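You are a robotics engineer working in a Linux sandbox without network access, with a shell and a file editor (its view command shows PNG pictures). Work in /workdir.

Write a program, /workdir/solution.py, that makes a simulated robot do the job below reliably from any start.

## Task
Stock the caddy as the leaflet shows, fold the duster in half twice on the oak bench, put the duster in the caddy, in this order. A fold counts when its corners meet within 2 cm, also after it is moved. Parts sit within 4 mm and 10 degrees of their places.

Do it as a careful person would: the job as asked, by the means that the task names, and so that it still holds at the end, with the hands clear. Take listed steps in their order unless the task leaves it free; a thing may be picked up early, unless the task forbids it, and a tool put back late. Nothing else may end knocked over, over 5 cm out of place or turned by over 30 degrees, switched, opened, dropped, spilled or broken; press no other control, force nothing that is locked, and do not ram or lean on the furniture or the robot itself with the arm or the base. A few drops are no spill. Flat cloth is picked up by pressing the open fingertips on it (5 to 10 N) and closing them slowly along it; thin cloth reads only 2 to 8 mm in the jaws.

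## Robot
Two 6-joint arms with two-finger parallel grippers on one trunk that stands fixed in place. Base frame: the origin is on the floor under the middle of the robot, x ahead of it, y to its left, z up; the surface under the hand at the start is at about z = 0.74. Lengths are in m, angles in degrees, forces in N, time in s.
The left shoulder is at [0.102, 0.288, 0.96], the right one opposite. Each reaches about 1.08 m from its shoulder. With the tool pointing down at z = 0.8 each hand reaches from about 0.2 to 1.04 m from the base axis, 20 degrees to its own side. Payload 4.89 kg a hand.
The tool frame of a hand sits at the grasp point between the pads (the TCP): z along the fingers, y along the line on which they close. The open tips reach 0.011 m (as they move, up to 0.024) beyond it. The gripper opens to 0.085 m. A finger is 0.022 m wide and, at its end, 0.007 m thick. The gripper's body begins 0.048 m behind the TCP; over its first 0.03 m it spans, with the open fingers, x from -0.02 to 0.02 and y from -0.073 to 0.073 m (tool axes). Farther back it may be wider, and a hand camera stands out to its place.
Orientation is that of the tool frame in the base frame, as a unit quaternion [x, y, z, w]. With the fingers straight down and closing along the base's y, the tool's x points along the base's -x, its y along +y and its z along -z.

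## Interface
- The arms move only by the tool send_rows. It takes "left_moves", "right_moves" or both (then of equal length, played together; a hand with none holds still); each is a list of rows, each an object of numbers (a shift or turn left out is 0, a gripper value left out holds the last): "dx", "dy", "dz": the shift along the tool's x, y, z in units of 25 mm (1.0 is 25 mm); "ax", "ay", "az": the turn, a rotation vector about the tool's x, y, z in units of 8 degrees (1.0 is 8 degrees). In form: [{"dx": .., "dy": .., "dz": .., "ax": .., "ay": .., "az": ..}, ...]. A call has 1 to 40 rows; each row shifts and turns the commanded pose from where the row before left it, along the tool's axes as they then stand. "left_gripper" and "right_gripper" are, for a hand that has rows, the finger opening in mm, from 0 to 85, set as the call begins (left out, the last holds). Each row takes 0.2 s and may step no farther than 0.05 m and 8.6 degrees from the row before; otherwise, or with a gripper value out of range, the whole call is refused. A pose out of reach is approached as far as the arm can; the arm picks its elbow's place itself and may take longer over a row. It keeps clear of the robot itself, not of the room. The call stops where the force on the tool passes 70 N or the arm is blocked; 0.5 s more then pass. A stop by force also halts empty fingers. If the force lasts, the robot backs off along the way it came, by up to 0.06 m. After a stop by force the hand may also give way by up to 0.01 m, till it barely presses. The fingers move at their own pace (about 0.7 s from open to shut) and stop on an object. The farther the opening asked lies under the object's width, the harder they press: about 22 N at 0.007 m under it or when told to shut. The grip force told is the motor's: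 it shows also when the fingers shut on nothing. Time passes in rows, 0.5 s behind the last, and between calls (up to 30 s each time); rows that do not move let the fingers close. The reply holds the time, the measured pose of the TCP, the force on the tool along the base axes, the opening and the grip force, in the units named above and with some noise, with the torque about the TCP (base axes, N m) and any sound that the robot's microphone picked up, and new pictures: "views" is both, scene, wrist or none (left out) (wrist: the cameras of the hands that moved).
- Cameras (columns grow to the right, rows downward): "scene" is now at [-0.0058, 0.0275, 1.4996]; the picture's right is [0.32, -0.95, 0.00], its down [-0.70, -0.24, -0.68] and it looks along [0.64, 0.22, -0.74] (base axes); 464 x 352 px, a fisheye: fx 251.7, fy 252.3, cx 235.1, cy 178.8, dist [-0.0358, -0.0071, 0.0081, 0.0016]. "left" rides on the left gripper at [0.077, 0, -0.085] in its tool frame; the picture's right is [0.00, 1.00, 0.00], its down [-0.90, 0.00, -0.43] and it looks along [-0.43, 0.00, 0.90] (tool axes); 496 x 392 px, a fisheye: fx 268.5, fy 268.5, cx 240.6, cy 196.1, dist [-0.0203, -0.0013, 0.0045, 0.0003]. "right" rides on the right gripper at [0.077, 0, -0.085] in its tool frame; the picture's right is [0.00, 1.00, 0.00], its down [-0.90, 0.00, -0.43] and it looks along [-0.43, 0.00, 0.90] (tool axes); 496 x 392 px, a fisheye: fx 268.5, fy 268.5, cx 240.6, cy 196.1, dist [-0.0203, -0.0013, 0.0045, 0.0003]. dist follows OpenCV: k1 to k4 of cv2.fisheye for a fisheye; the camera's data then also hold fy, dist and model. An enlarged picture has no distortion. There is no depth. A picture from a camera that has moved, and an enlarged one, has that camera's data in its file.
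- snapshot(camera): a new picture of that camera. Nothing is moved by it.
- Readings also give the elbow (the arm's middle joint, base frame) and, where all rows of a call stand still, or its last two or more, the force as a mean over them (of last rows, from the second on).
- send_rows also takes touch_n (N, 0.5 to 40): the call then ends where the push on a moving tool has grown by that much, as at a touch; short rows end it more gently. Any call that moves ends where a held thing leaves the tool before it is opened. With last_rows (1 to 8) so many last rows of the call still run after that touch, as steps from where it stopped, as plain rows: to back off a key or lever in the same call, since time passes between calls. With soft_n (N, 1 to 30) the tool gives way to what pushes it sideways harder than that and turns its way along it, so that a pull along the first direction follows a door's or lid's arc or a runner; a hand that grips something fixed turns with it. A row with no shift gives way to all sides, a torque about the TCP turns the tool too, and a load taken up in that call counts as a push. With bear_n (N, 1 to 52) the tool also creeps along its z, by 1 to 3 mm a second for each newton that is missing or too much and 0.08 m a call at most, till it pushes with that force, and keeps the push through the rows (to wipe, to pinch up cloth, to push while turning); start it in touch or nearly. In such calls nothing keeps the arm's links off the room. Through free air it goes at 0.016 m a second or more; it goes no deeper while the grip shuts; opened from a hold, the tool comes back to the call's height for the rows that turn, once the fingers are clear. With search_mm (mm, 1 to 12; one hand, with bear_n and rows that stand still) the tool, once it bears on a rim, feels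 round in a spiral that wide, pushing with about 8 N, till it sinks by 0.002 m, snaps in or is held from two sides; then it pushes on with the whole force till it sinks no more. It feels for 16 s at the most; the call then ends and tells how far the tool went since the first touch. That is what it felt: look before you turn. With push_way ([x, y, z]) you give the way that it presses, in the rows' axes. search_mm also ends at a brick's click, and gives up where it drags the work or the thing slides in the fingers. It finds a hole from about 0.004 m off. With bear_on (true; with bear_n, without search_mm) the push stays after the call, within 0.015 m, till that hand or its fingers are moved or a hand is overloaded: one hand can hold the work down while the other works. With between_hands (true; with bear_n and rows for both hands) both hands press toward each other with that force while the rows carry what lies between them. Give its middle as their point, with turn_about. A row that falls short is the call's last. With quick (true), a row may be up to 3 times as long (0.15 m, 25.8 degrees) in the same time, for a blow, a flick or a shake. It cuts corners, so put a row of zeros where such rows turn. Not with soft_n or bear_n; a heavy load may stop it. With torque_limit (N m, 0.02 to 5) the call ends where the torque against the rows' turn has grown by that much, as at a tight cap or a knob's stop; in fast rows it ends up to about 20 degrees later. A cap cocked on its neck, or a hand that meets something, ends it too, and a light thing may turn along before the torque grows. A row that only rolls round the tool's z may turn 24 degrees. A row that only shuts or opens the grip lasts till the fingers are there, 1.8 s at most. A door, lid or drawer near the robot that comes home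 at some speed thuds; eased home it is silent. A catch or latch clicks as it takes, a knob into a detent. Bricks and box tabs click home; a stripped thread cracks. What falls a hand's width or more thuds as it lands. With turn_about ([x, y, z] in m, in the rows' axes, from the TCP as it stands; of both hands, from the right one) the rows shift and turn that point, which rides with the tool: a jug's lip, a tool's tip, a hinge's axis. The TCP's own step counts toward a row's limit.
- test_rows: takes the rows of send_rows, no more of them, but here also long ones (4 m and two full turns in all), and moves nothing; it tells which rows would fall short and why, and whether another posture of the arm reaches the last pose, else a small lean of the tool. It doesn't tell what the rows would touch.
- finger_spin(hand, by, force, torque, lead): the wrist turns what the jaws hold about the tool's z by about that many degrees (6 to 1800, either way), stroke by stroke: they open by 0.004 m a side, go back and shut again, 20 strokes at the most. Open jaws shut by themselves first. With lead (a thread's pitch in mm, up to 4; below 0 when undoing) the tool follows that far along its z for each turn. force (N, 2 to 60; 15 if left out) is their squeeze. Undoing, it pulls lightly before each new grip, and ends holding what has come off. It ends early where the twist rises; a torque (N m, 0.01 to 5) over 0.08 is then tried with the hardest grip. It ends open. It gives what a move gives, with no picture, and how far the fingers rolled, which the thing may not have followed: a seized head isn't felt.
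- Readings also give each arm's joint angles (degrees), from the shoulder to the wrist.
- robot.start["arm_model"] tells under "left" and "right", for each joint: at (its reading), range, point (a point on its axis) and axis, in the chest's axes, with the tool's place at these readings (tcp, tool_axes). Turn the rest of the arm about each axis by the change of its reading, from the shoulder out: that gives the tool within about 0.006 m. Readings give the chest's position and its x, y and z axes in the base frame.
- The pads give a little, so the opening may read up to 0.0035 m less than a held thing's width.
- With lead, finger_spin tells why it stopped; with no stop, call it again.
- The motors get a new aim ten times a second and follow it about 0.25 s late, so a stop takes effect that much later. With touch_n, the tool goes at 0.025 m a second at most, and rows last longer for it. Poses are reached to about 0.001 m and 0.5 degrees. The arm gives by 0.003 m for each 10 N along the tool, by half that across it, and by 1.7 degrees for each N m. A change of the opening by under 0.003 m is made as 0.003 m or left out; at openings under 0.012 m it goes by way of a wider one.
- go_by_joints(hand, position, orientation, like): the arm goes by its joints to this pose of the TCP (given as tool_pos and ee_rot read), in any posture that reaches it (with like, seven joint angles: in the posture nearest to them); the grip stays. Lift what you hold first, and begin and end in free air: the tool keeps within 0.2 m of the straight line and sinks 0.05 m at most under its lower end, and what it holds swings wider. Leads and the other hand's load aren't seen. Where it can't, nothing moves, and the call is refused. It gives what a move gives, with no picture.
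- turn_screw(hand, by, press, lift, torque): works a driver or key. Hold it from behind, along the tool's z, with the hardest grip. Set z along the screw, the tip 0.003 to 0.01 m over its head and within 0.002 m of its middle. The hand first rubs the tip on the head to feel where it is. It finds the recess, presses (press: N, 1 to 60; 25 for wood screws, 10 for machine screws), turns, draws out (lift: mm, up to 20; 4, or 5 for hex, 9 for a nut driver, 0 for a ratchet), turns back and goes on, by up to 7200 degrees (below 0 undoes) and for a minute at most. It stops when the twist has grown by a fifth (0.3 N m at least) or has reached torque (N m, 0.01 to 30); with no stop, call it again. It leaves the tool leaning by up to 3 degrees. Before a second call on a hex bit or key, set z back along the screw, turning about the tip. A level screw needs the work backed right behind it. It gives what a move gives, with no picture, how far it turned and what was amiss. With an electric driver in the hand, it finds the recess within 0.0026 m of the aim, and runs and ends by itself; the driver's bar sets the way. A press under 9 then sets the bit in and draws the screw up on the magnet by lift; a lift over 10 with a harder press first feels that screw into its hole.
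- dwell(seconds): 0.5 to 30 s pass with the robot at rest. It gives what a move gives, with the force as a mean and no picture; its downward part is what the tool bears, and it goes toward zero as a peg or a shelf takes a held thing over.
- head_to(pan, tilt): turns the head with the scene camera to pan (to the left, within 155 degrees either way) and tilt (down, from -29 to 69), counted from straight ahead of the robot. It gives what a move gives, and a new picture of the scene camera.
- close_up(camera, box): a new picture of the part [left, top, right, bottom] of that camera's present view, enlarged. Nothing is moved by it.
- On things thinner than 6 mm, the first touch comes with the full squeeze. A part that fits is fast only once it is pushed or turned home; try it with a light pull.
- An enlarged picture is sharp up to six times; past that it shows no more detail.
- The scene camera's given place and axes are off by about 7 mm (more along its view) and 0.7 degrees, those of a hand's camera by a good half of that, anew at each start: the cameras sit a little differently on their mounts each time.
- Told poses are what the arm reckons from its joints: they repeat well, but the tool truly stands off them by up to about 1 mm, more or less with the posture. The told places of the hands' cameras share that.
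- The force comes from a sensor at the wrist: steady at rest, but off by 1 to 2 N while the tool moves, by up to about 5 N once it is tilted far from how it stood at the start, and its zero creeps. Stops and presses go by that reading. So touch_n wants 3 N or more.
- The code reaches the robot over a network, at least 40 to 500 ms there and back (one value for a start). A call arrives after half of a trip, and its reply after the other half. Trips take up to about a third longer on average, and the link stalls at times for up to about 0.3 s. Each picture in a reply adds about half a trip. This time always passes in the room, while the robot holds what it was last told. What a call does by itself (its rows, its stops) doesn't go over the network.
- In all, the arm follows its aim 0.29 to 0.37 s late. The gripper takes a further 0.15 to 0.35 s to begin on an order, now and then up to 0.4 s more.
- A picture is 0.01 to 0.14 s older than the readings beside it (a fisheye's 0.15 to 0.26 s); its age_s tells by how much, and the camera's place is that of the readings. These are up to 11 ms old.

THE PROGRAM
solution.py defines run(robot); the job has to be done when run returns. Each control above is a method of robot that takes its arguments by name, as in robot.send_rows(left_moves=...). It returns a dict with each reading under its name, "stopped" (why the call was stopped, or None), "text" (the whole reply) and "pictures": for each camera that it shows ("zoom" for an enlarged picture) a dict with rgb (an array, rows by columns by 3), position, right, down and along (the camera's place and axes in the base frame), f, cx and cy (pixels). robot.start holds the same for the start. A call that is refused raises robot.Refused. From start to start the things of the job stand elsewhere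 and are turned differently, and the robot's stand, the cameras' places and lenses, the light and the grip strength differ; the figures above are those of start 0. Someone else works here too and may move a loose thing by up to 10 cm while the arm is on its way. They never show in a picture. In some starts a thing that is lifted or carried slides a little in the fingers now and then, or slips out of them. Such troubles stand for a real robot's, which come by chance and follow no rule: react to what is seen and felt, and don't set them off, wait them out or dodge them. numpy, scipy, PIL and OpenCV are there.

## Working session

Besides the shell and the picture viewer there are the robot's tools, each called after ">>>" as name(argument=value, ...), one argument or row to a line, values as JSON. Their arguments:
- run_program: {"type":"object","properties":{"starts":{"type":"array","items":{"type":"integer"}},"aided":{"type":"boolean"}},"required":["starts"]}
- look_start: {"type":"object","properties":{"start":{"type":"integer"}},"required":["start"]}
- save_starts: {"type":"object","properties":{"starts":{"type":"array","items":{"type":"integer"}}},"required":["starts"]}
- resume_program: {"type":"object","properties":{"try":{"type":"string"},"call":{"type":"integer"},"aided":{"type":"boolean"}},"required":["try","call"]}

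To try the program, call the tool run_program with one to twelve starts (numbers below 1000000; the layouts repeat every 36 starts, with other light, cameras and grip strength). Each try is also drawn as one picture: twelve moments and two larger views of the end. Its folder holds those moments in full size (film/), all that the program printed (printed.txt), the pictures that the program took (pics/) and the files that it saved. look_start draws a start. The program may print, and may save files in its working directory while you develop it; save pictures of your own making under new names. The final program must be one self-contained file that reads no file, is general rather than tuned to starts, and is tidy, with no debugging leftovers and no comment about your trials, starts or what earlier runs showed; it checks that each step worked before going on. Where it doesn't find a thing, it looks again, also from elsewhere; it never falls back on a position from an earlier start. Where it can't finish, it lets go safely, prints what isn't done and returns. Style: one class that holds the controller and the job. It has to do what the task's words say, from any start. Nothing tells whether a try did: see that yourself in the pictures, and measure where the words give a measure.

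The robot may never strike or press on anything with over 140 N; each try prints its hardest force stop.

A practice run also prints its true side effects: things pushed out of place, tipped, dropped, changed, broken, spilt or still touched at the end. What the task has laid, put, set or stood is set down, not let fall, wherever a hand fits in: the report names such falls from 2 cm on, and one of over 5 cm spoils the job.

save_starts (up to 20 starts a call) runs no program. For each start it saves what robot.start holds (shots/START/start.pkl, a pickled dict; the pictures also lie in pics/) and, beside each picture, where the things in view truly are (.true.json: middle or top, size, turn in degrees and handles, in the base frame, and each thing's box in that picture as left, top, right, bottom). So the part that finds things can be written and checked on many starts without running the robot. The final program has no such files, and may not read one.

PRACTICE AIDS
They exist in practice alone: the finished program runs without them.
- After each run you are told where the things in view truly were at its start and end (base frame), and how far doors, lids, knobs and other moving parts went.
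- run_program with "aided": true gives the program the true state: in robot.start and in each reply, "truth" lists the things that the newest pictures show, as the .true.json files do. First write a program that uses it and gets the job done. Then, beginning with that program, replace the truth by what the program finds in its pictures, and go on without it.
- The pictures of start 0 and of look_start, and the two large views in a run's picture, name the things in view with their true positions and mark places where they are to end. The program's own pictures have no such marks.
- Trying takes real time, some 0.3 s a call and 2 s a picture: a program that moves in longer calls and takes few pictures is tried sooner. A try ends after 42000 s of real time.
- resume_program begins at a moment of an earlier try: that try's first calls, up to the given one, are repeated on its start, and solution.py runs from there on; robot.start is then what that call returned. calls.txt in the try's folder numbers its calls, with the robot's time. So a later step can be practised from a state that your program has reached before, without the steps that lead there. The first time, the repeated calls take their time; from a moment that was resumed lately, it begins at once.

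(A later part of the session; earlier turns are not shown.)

View /tmp/a.png

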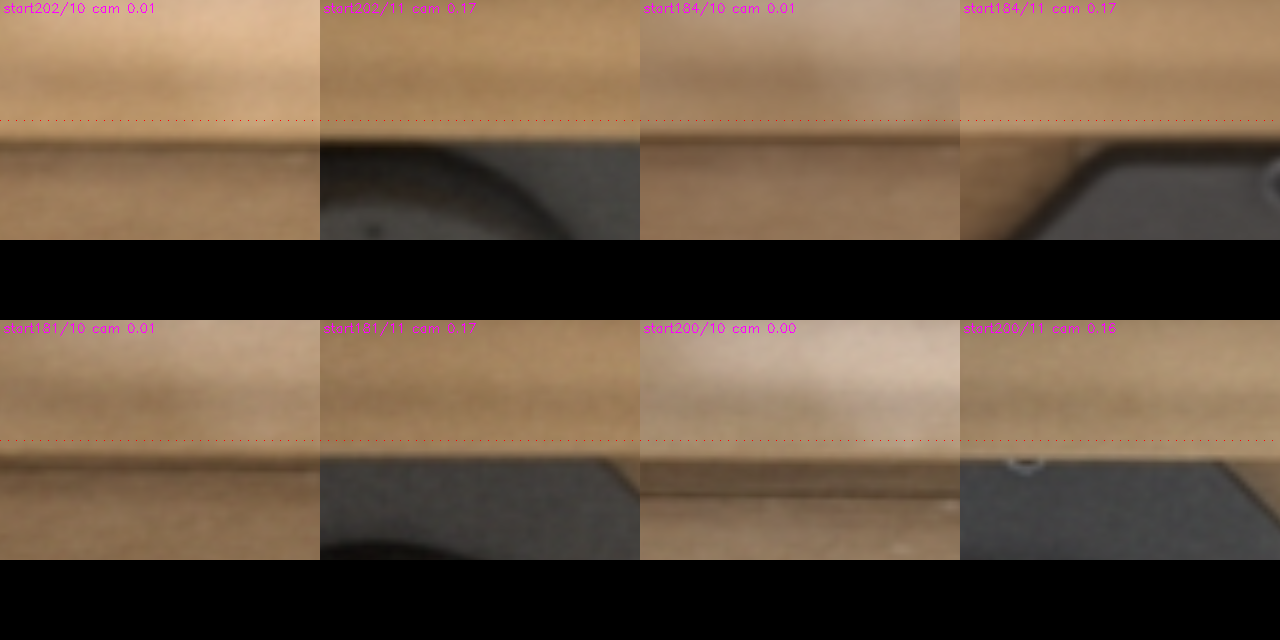

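```bash
cd /workdir && wc -l src/* && cat src/a_head.py src/c_motion.py
```

```text
  173 src/a_head.py
   79 src/b_1caddy.py
  152 src/b_2parts.py
  148 src/c_motion.py
   66 src/d_1bearings.py
  331 src/d_2stock.py
  248 src/e_cloth.py
   92 src/y_dbg.py
   19 src/y_state.py
    7 src/z1.py
   29 src/z2.py
    7 src/z3.py
    7 src/z4.py
   11 src/z5.py
   22 src/z6.py
 1391 total
"""Stock the caddy, fold the duster twice on the bench and lay it in the caddy's well.

A pose is [x, y, z, yaw, lean_x, lean_y]: the TCP in the base frame (m), the turn of the
downward tool about the vertical, and how far its wrist leans toward +x and +y (degrees).
"""
from itertools import product
from types import SimpleNamespace

import cv2
import numpy as np
from scipy.ndimage import gaussian_filter1d, grey_closing, map_coordinates, maximum_filter1d
from scipy.optimize import least_squares, minimize
from scipy.spatial.transform import Rotation

HANDS = ("left", "right")
OTHER = {"left": "right", "right": "left"}
SIDE = {"left": 1, "right": -1}
BASE_AXIS = {"left": np.array([0.06, 0.42]), "right": np.array([0.06, -0.42])}
TOOL_DOWN = Rotation.from_quat([0, 1, 0, 0])
CAMERA_PLACE = np.array([0.077, 0.0, -0.085])
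CAMERA_AXES = np.array([[0, 1, 0], [-0.903, 0, -0.4297], [-0.4297, 0, 0.903]]).T

BENCH_Z = 0.74
TIP = 0.0255            # from the TCP to the shut fingertips
TRAVEL_Z = 0.90         # the fingertips clear everything that stands on the bench
DUSTER = 0.315          # side of the duster
OVERHANG = 0.027        # of an edge of the duster that is to be taken by its faces
SPLAY = 14              # outward lean of two hands that work side by side
EMPTY = 0.0012          # jaws that read less than this hold nothing


class Trouble(Exception):
    """A step that cannot be finished."""


class Mishap(Exception):
    """Something has gone wrong with the duster, so that it has to be spread out anew."""


def unit(v):
    return np.asarray(v, float) / (np.linalg.norm(v) + 1e-12)


def heading(v):
    return np.degrees(np.arctan2(v[1], v[0]))


def direction(angle):
    return np.array([np.cos(np.radians(angle)), np.sin(np.radians(angle))])


def wrap(angle, middle=0.0, span=360.0):
    return (angle - middle + span / 2) % span - span / 2 + middle


def at(xy, z):
    return np.array([xy[0], xy[1], z], float)


def pose(place, yaw=0.0, lean=(0.0, 0.0)):
    return np.array([*place, yaw, *lean], float)


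def shifted(q, xy=(0.0, 0.0), dz=0.0):
    return q + [xy[0], xy[1], dz, 0, 0, 0]


def rotation(q):
    lean = Rotation.from_rotvec([-q[5], q[4], 0], degrees=True)
    return lean * Rotation.from_euler("z", q[3], degrees=True) * TOOL_DOWN


def attitude(turn, yaw):
    """Yaw and leans of a tool that is turned so, with the yaw nearest to the given one."""
    up = turn.apply([0, 0, -1])
    lean = unit(up[:2]) * np.degrees(np.arccos(np.clip(up[2], -1, 1)))
    upright = Rotation.from_rotvec([lean[1], -lean[0], 0], degrees=True) * turn
    return wrap(heading(upright.apply([-1, 0, 0])), yaw), lean


def project(view, points):
    """Pixels of base-frame points."""
    p = (np.asarray(points, float) - view.place) @ view.axes
    if view.dist is None:
        return p[..., :2] / p[..., 2:] * view.focus + view.centre
    r = np.hypot(p[..., 0], p[..., 1]) + 1e-12
    t = np.arctan2(r, p[..., 2])
    bent = t * np.polyval([*view.dist[::-1], 1], t * t)
    return p[..., :2] * (bent / r)[..., None] * view.focus + view.centre


def plan_view(view, centre, half, z, grain=0.001):
    """The picture laid onto a level plane, and the xy of each of its pixels."""
    ahead, across = (np.arange(h - grain / 2, -h, -grain) for h in half)
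    grid = np.stack(np.broadcast_arrays(centre[0] + ahead[:, None], centre[1] + across, z), -1)
    pixels = project(view, grid).astype(np.float32)
    return cv2.remap(view.rgb, pixels[..., 0], pixels[..., 1], cv2.INTER_LINEAR), grid[..., :2]


def hues(rgb, blur=1.0):
    """Log ratios red/green and green/blue, and the log brightness."""
    level = np.log(cv2.GaussianBlur(rgb.astype(np.float32), (0, 0), blur) + 8)
    return level[..., 0] - level[..., 1], level[..., 1] - level[..., 2], level.mean(-1)


def is_duster(rgb):
    red, yellow, _ = hues(rgb)
    return (yellow > 0.56) & (red > 0.03) & (red < 0.4)


def is_board(rgb):
    red, yellow, _ = hues(rgb, 2)
    return (red < 0) & (yellow - red > 0.2)


def largest_outline(mask, grid, step=0.002):
    """Counter-clockwise outline of the largest patch, evenly spaced, and its area."""
    mask = cv2.morphologyEx(mask.astype(np.uint8), cv2.MORPH_CLOSE, np.ones((3, 3)))
    patches = cv2.findContours(mask, cv2.RETR_EXTERNAL, cv2.CHAIN_APPROX_NONE)[0]
    patch = max(patches, key=cv2.contourArea, default=())
    if len(patch) < 20:
        return None, 0.0
    ring = grid[patch[:, 0, 1], patch[:, 0, 0]]
    area = np.sum(ring[:, 0] * np.roll(ring[:, 1], -1) - ring[:, 1] * np.roll(ring[:, 0], -1)) / 2
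    ring = np.vstack([ring, ring[:1]])[::1 if area > 0 else -1]
    along = np.r_[0, np.cumsum(np.hypot(*np.diff(ring, axis=0).T))]
    stops = np.arange(0, along[-1], step)
    return np.c_[np.interp(stops, along, ring[:, 0]), np.interp(stops, along, ring[:, 1])], abs(area)


def fit_quad(outline):
    """Four straight edges through an outline; corners near-left, near-right, far-right, far-left."""
    turn = wrap(cv2.minAreaRect(np.float32(outline * 1000))[2], 0, 90)
    lines = []
    for normal in (direction(turn + a) for a in (180, 270, 0, 90)):
        tangent = np.array([-normal[1], normal[0]])
        u, v = outline @ tangent, outline @ normal
        edge = (np.abs(u - (u.max() + u.min()) / 2) < 0.38 * np.ptp(u)) & (v > (v.max() + v.min()) / 2)
        slope, offset = np.polyfit(u[edge], v[edge], 1)
        lines.append(np.r_[normal - slope * tangent, offset] / np.hypot(1, slope))
    lines = np.array(lines)
    corners = np.array([np.linalg.solve(lines[[i - 1, i], :2], lines[[i - 1, i], 2]) for i in range(4)])
    return SimpleNamespace(
        corners=corners,
        edges=np.hypot(*(np.roll(corners, -1, 0) - corners).T),
        stray=np.abs((outline @ lines[:, :2].T - lines[:, 2]).max(1)).max(),
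        gaps=np.array([np.hypot(*(outline - c).T).min() for c in corners]))


def outline_tips(outline):
    """Convex bends of an outline, each rated by how much it looks like a corner of the cloth."""
    ring = gaussian_filter1d(outline, 1, axis=0, mode="wrap")
    back, ahead = np.roll(ring, 12, 0) - ring, np.roll(ring, -12, 0) - ring
    bend = (heading(back.T) - heading(ahead.T)) % 360
    tips = []
    for i in np.nonzero((-bend == maximum_filter1d(-bend, 21, mode="wrap")) & (bend < 160))[0]:
        arms, waviness = [], 0.0
        for way in (-1, 1):
            arm = ring[(i + way * np.arange(3, 26)) % len(ring)]
            _, spread, axes = np.linalg.svd(arm - arm.mean(0))
            arms.append(axes[0] * np.sign(axes[0] @ (arm[-1] - arm[0])))
            waviness += spread[1] / np.sqrt(len(arm))
        angle = np.degrees(np.arccos(np.clip(arms[0] @ arms[1], -1, 1)))
        inward = unit(ring[(i + np.arange(-15, 16)) % len(ring)].mean(0) - ring[i])
        merit = -max(0, angle - 100) / 25 - max(0, 80 - angle) / 80 - min(waviness, 0.006) / 0.004
        tips.append(SimpleNamespace(index=i, place=ring[i], inward=inward, bend=bend[i], merit=merit))
    return tips


def outside(polygon, point):
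    """Distance of a point from a polygon, negative inside."""
    return -cv2.pointPolygonTest(np.float32(polygon * 1000), tuple(map(float, point * 1000)), True) / 1000


class Job:
    """The controller of the two arms and their cameras, and the job that it does."""

    def __init__(self, robot):
        self.robot = robot
        self.state = robot.start
        self.lens = {hand: robot.start["pictures"][hand] for hand in HANDS}
        self.mount = {hand: np.zeros(6) for hand in HANDS}
        self.dice = np.random.default_rng(0)
        self.edge = 0.35        # x of the bench's front edge, once it is seen
        self.work = None        # middle of the free stretch of bench between caddy and board
        self.caddy = None
        self.board = None
        self.heap = None
        self.seen = {}

    # ---------------------------------------------------------------- moving

    def call(self, control, **arguments):
        reply = getattr(self.robot, control)(**arguments)
        if "left_tool_pos" in reply:
            self.state = reply
        return reply

    def place(self, hand):
        return np.array(self.state[hand + "_tool_pos"], float)

    def turn(self, hand):
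        return Rotation.from_quat(self.state[hand + "_ee_rot"])

    def opening(self, hand):
        return self.state[hand + "_grip_width"]

    def pose(self, hand):
        """The hand's pose, with the yaw counted as far as the wrist has really turned."""
        joints = self.state[hand + "_joint angles"]
        return pose(self.place(hand), *attitude(self.turn(hand), (joints[6] - joints[0]) * SIDE[hand]))

    def raised(self, hand, z=TRAVEL_Z):
        now = self.pose(hand)
        return pose(at(now, z), now[3], now[4:] * (now[2] > z - 0.03)) if now[2] < z else now

    def easy_yaw(self, hand, place, yaw, span=180.0):
        """Of the equivalent yaws, the one nearest the middle of the wrist's range."""
        return wrap(yaw, heading(place[:2] - BASE_AXIS[hand]) + 12 * SIDE[hand], span)

    def rows(self, legs, step, swing):
        """Rows that lead through legs, a list of {hand: pose}."""
        aim = {hand: self.pose(hand) for hand in legs[0]}
        rows = {hand: [] for hand in aim}
        for leg in legs:
            ways = {hand: leg[hand] - aim[hand] for hand in aim}
            count = max(max(np.linalg.norm(way[:3]) / step, (abs(way[3]) + np.hypot(*way[4:])) / swing)
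                        for way in ways.values())
            count = max(1, int(np.ceil(count - 1e-6)))
            for hand, way in ways.items():
                for _ in range(count):
                    back = rotation(aim[hand]).inv()
                    aim[hand] = aim[hand] + way / count
                    shift = back.apply(way[:3] / count) / 0.025
                    twist = (back * rotation(aim[hand])).as_rotvec(degrees=True) / 8
                    rows[hand].append(dict(zip(("dx", "dy", "dz", "ax", "ay", "az"), map(float, [*shift, *twist]))))
        return rows

    def follow(self, legs, step=0.045, grip=None, rest=0, **options):
        """Move the hands through legs; tells whether they got there."""
        rows = {hand: part + [{"dx": 0.0}] * rest for hand, part in self.rows(legs, step, 8.4).items()}
        for first in range(0, len(rows[next(iter(rows))]), 40):
            moves = {hand + "_moves": part[first:first + 40] for hand, part in rows.items()}
            if grip is not None:
                moves.update({hand + "_gripper": float(grip) for hand in rows})
            if self.call("send_rows", **moves, **options)["stopped"]:
                return False
        return all(np.linalg.norm(self.place(hand) - q[:3]) < 0.006 for hand, q in legs[-1].items())

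    def move(self, hand, *poses, **options):
        return self.follow([{hand: q} for q in poses], **options)

    def wait(self, hands, rows=2, **options):
        return self.follow([{hand: self.pose(hand) for hand in hands}], rest=rows - 1, **options)

    def reachable(self, legs):
        rows = self.rows(legs, 0.2, 45)
        try:
            reply = self.call("test_rows", **{hand + "_moves": part for hand, part in rows.items()})
        except self.robot.Refused:
            return False
        return "hand would fall short" not in reply["text"]

    def route(self, hand, goal, height=TRAVEL_Z):
        """Poses that lead up, across and down to a goal, and keep back from the leaflet on the way."""
        start, end = self.raised(hand, height), shifted(goal, dz=max(0.0, height - goal[2]))
        far = self.edge + 0.29 if abs(end[1] - start[1]) > 0.15 else np.inf
        return [start, *[shifted(q, (far - q[0], 0)) for q in (start, end) if q[0] > far], end, goal]

    def park(self, *hands, grip=None):
        """Take hands up and out to their own sides."""
        for hand in hands:
            goal = pose([0.42, 0.55 * SIDE[hand], BENCH_Z + 0.28])
            if np.linalg.norm(self.place(hand) - goal[:3]) > 0.02:
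                self.move(hand, *self.route(hand, goal), grip=grip)
            if np.linalg.norm(self.place(hand) - goal[:3]) > 0.08:
                self.untangle(hand, goal)

    def untangle(self, hand, goal):
        """Bring an arm that straight moves leave stuck back to the posture that it began in."""
        try:
            self.call("go_by_joints", hand=hand, position=goal[:3].tolist(), orientation=rotation(goal).as_quat().tolist(),
                      like=list(self.robot.start[hand + "_joint angles"]))
        except self.robot.Refused:
            raise Trouble(f"the {hand} arm is stuck") from None

    # ---------------------------------------------------------------- seeing

    def view(self, hand, picture):
        """A picture with its camera, put right by what is known of the camera's mount."""
        return remounted(SimpleNamespace(
            rgb=picture["rgb"], dist=picture.get("dist"), place=np.array(picture["position"]),
            axes=Rotation.from_matrix(np.c_[picture["right"], picture["down"], picture["along"]]).as_matrix(),
            focus=np.array([picture["f"], picture.get("fy", picture["f"])]),
            centre=np.array([picture["cx"], picture["cy"]])), self.mount[hand])

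    def enlarge(self, hand, target, half):
        """An enlarged picture from a hand's camera that takes in a box about the target."""
        turn = self.turn(hand)
        right, down, along = (turn.as_matrix() @ CAMERA_AXES).T
        whole = self.view(hand, dict(self.lens[hand], position=self.place(hand) + turn.apply(CAMERA_PLACE),
                                     right=right, down=down, along=along))
        pixels = project(whole, target + (np.indices((3, 3, 3)).reshape(3, -1).T - 1) * half)
        size = np.array(whole.rgb.shape[1::-1])
        low = np.clip(pixels.min(0), 0, size - 40)
        high = np.clip(pixels.max(0), low + 40, size)
        reply = self.call("close_up", camera=hand, box=[int(v) for v in (*low, *high)])
        view = self.view(hand, reply["pictures"]["zoom"])
        view.scale = view.focus[0] / ((target - view.place) @ view.axes[:, 2])
        return view

    def look(self, hand, target, half, distance, slant=(0, 0), yaw=0.0, grip=0):
        """Bring the hand's camera that far over the target, slanting toward +x and +y, and take a picture."""
        goal = pose(target, yaw, slant + 8.5 * direction(yaw))
        goal[:3] -= rotation(goal).apply(CAMERA_PLACE + distance * unit([-0.15, 0, 1]))
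        self.park(OTHER[hand])
        self.move(hand, *self.route(hand, goal), grip=grip, rest=2)
        return self.enlarge(hand, target, half)

    def nearer_hand(self, place):
        return min(HANDS, key=lambda hand: np.linalg.norm(place[:2] - BASE_AXIS[hand]))
```

```bash
cd /workdir && cat src/e_cloth.py
```

```text
    # ---------------------------------------------------------------- handling the duster

    def survey(self, offset=(0.03, 0), half=(0.23, 0.28), distance=0.48, lift=0.001, hand=None):
        """The duster's outline and area, seen from above a point that is counted from the work place."""
        target = self.work + [*offset, lift]
        view = self.look(hand or self.nearer_hand(target), target, (*half, 0), distance)
        picture, grid = plan_view(view, target, half, target[2])
        return largest_outline(is_duster(picture), grid)

    def find_duster(self):
        """The duster's outline and area, at the work place or else anywhere on the bench."""
        for offset in ((0.03, 0), (0.03, -0.28), (0.03, 0.28), (0.15, -0.3), (0.15, 0.3)):
            outline, area = self.survey(offset)
            if area > 0.004:
                return outline, area
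        raise Trouble("the duster is not to be seen")

    def measure(self, *where):
        """The four edges of the folded duster."""
        outline, area = self.survey(*where, hand="right")
        if area < 0.015:
            raise Mishap("the duster does not lie where it was laid")
        return fit_quad(outline)

    def room_to_pinch(self, spot, yaw):
        fingers = [spot + direction(yaw + 90) * reach for reach in (-0.03, 0, 0.03)]
        things = [thing for thing in (self.board, rectangle(self.caddy, CADDY)) if thing is not None]
        clear = all(outside(thing, finger) > 0.018 for thing in things for finger in fingers)
        return clear and all(-0.01 < finger[0] - self.edge < 0.33 for finger in fingers)

    def approach(self, grips, height):
        """Legs that bring the hands down over grips, {hand: (spot, yaw)} with or without a lean after the yaw."""
        legs = [{hand: self.raised(hand) for hand in grips}]
        if len(grips) == 2:
            apart = (grips["left"][0] - grips["right"][0]) * 0.15
            apart[1] = max(apart[1] + 0.04, 0.15 - 3 * apart[1])
            legs.append({hand: pose(at(spot + SIDE[hand] * apart, TRAVEL_Z + 0.04), *attitude)
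                         for hand, (spot, *attitude) in grips.items()})
        return legs + [{hand: pose(at(spot, z), *attitude) for hand, (spot, *attitude) in grips.items()}
                       for z in (TRAVEL_Z, height)]

    def holding(self, hands=HANDS):
        return [hand for hand in hands if EMPTY < self.opening(hand) < 0.02]

    def pinch(self, grips, opening=50, force=7, come=True, floor=BENCH_Z):
        """Press the open fingertips on the cloth and close them along it; gives the hands that hold."""
        touch = floor + TIP - np.interp(opening, [45, 65], [0.001, 0.005])
        if not self.follow(self.approach(grips, touch + 0.012)[0 if come else -1:], grip=opening):
            return []
        self.follow(self.approach(grips, touch)[-1:], step=0.004, bear_n=force, rest=1)
        if max(self.place(hand)[2] for hand in grips) > touch + 0.014:
            return []
        for width in (25, 0) if opening <= 60 else (50, 35, 20, 0):
            self.wait(grips, 3, grip=width, bear_n=force)
        self.follow([{hand: shifted(self.pose(hand), dz=0.012) for hand in grips}], rest=1)
        return self.holding(grips)

    def grab(self, grips, inward):
        """Pinch, and try again a little farther in with a hand that got nothing."""
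        held = self.pinch(grips)
        for bite in (0.008, 0.016):
            again = {hand: (spot + inward[hand] * bite, yaw) for hand, (spot, yaw) in grips.items()
                     if hand not in held and np.linalg.norm(self.place(hand)[:2] - spot) < 0.02}
            if again:
                held += self.pinch(again, 65, come=False)
        loose = [hand for hand in grips if hand not in held]
        if loose:
            self.let_go(loose, np.zeros(2), 50)
        return held

    def tow(self, legs, **options):
        """Move hands that hold the duster, and make sure that they still do."""
        if not self.follow(legs, **options) or len(self.holding(legs[-1])) < len(legs[-1]):
            raise Mishap("the duster slipped or could not be carried")

    def let_go(self, hands, away, opening=28):
        """Open, draw the fingers off the cloth and make sure that none of it came along."""
        for _ in range(3):
            self.wait(hands, grip=opening)
            low = {hand: self.pose(hand) for hand in hands}
            self.follow([{hand: shifted(q, away * reach, rise) for hand, q in low.items()}
                         for reach, rise in ((0.012, 0.006), (0.015, 0.04), (0.015, 0.1))], step=0.03)
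            self.wait(hands, 3, grip=0)
            hands = self.holding(hands)
            if not hands:
                return
            self.follow([{hand: shifted(low[hand], dz=0.02) for hand in hands}])
            opening = 70

    def abreast(self, x, z, span, yaws, y=0.0, slew=0.0):
        """The hands of yaws side by side, about a point that is counted from the work place."""
        half = at(direction(90 + slew) * span / 2, 0)
        return {hand: pose(self.work + [x, y, z] + SIDE[hand] * half, yaw + slew) for hand, yaw in yaws.items()}

    def lifting(self, poses, x, height):
        """Legs that lift two grips and swing them side by side; also their span and their yaws there."""
        line = (poses["left"] - poses["right"])[:2]
        middle = (poses["left"] + poses["right"])[:2] / 2 - self.work[:2]
        span, slew = np.linalg.norm(line), wrap(heading(line) - 90)
        yaws = {hand: poses[hand][3] - slew for hand in HANDS}
        legs = [self.abreast(middle[0] * (1 - t) + x * t, z, span, yaws, middle[1] * (1 - t), slew * (1 - t))
                for t, z in ((0, 0.12), (1 / 3, 0.2), (2 / 3, max(0.2, height - 0.06)), (1, height))]
        return legs, span, yaws

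    def pair_grips(self, left, right):
        """Grips at two spots, with the jaws closing across the line between them."""
        line = heading(right - left)
        swing = wrap(-90 - line) / 2
        return {hand: (spot, self.easy_yaw(hand, spot, line + swing) - swing)
                for hand, spot in zip(HANDS, (left, right))}

    def trail_out(self, hand):
        """Let the duster hang from one hand and lay it out long across the bench."""
        self.park(OTHER[hand])
        yaw, side = self.pose(hand)[3], SIDE[hand]
        way = [(-0.07, 0.17, 0.47), (-0.07, 0.17, 0.41), (-0.06, 0.1, 0.36), (-0.03, -0.03, 0.2), (0, -0.155, 0.034)]
        self.move(hand, self.raised(hand, TRAVEL_Z + 0.03),
                  *[pose(self.work + [x, y * side, z], yaw) for x, y, z in way])
        self.let_go([hand], np.array([0, -side]))

    def draw_over_edge(self, span, yaws, low, end):
        """Lower the hanging cloth in front of the bench and draw it over the edge, which smooths it."""
        high = self.place("right")[2] - BENCH_Z
        self.tow([self.abreast(-0.2, z, span, yaws) for z in (high, low)], step=0.035)
        way = [(-0.15, 0.055 + (low - 0.09) / 2), (-0.09, 0.045), (end, 0.031)]
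        self.tow([self.abreast(x, z, span, yaws) for x, z in way], step=0.025)

    def hang_and_lay(self):
        """Let the duster hang from both hands, pull its upper edge taut and lay it down."""
        legs, span, yaws = self.lifting({hand: self.pose(hand) for hand in HANDS}, -0.135, 0.37)
        self.tow(legs, rest=1)
        if span < 0.32 and not self.follow([self.abreast(-0.135, 0.37, 0.33, yaws)], step=0.004, touch_n=3.5):
            span = np.linalg.norm(self.place("left") - self.place("right")) - 0.008
        else:
            span = max(span, 0.33)
        self.tow([self.abreast(-0.135, 0.37, span, yaws)], step=0.01)
        self.draw_over_edge(span, yaws, 0.14, 0.125)
        self.let_go(HANDS, np.array([1, 0]))

    def ranked_pairs(self, outline, area, tried):
        """Pairs of tips to hang the duster by, the most promising first; tried lists the last hangings."""
        tips, ranked = outline_tips(outline), []
        for i, one in enumerate(tips):
            for other in tips[:i]:
                line, middle = one.place - other.place, (one.place + other.place) / 2
                length = np.linalg.norm(line)
                if not 0.22 < length < 0.42:
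                    continue
                off = np.abs((outline - one.place) @ [-line[1], line[0]]) / length
                bulge = min(off[other.index:one.index].max(), np.r_[off[:other.index], off[one.index:]].max())
                score = one.merit + other.merit
                if area < 0.042 and not tried:
                    score = score / 2 + length / 0.03
                else:
                    score -= max(0, (0.305 if area > 0.07 else 0.28) - length) / 0.015
                    score -= max(0, length - 0.335) / 0.02 + min(bulge, 0.04) / 0.04 + 6 * middle[0]
                    score -= 4 * sum(abs(area - then) < 0.004 and np.linalg.norm(middle - there) < 0.04
                                     for then, there in tried)
                ranked.append((score, one, other))
        return [pair for _, *pair in sorted(ranked, key=lambda entry: -entry[0])]

    def take_two(self, outline, area, tried):
        """Pinch the best pair of tips that the hands can get at; None if there is none."""
        for pair in self.ranked_pairs(outline, area, tried)[:8]:
            pair.sort(key=lambda tip: -tip.place[1])
            for left, right in (pair, pair[::-1]):
                if left.place[1] - right.place[1] < -0.06:
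                    continue
                for bite in (0.027, 0.04):
                    grips = self.pair_grips(*(tip.place + tip.inward * bite for tip in (left, right)))
                    if all(self.room_to_pinch(*grip) for grip in grips.values()):
                        legs = self.approach(grips, BENCH_Z + TIP)
                        if self.reachable(legs + self.lifting(legs[-1], -0.135, 0.37)[0]):
                            tried.append((area, (left.place + right.place) / 2))
                            return self.grab(grips, {"left": left.inward, "right": right.inward})
                        break
        return None

    def take_one(self, outline, boldness):
        """Pinch the sharpest tip that a hand can get at."""
        tips = outline_tips(outline)
        tips.sort(key=lambda tip: tip.bend / 40 - np.linalg.norm(tip.place - outline.mean(0)) / 0.03
                  + tip.place[0] / 0.06 + boldness * self.dice.normal())
        first = self.nearer_hand(self.work)
        for bite in (0.027, 0.05):
            for tip in tips:
                spot = tip.place + tip.inward * bite
                for hand in (first, OTHER[first]):
                    grips = {hand: (spot, self.easy_yaw(hand, spot, heading(tip.inward)))}
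                    if self.room_to_pinch(*grips[hand]):
                        self.park(OTHER[hand])
                        if self.reachable(self.approach(grips, BENCH_Z + TIP)):
                            return self.grab(grips, {hand: tip.inward})
        return []

    def spread_out(self):
        """Hang the duster up and lay it down until it lies open; gives its edges."""
        tried = None
        for attempt in range(24):
            outline, area = self.find_duster()
            if area > 0.07:
                sheet = fit_quad(outline)
                self.debug("SHEET", sheet)
                if sheet.edges[0] > DUSTER - 0.008 and sheet.edges[2] > DUSTER - 0.017 and sheet.stray < 0.02:
                    return sheet
            held = None if tried is None or len(tried) > 4 else self.take_two(outline, area, tried)
            if held is None:
                held = self.take_one(outline, min(attempt / 8, 1))
            if len(held) == 2:
                self.hang_and_lay()
            elif held:
                self.trail_out(held[0])
                tried = []
        raise Trouble("the duster would not lie open")

    def first_fold(self, sheet):
        """Pinch the middles of the side hems, let the halves hang together and trail them down, end on to the robot."""
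        near_left, near_right, far_right, far_left = sheet.corners
        left = near_left + unit(far_left - near_left) * (DUSTER / 2 + 0.005)
        right = near_right + unit(far_right - near_right) * (DUSTER / 2 + 0.005)
        inset, side = unit(right - left) * 0.02, SIDE[self.nearer_hand(self.work)]
        yaw = heading(left - right) - 90 + 90 * side
        if len(self.pinch({"left": (left + inset, yaw), "right": (right - inset, yaw)})) < 2:
            raise Mishap("the hems were not caught")
        held = {hand: self.pose(hand) for hand in HANDS}
        span, yaws = np.linalg.norm(self.place("left") - self.place("right")), dict.fromkeys(HANDS, 90 * side)
        x = self.edge - OVERHANG + DUSTER / 2 - self.work[0]
        self.tow([{hand: shifted(q, dz=0.16) for hand, q in held.items()}], step=0.02, rest=2)
        self.debug("HANG")
        self.tow([self.abreast(x, 0.2, span, yaws, 0.15 * t, -90 * side * t) for t in np.linspace(0, 1, 16)],
                 step=0.02, rest=3)
        self.debug("HANG")
        way = [(0.15, 0.172), (0.09, 0.156), (0.03, 0.13), (-0.03, 0.088), (-0.1, 0.031)]
        self.tow([self.abreast(x, z, span, yaws, y, -90 * side) for y, z in way], step=0.015)
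        self.debug("LAID")
        self.let_go(HANDS, np.array([0, -1]), 20)
        return self.measure((x, -0.04), (0.2, 0.15), 0.42, 0.002)

    def clasp(self, line, x, z, pitch):
        """Poses of both hands with their fingertips on a line across the bench and their wrists pitched ahead."""
        poses = {}
        for hand, end in zip(HANDS, line):
            yaw = -90 * SIDE[hand]
            turn = (Rotation.from_euler("ZYX", [heading(line[0] - line[1]) - 90, pitch, -SPLAY * SIDE[hand]], degrees=True)
                    * rotation(pose(UP, yaw)))
            poses[hand] = pose(at(end + [x, 0], BENCH_Z + z) - turn.apply(UP) * TIP, *attitude(turn, yaw))
        return poses
```

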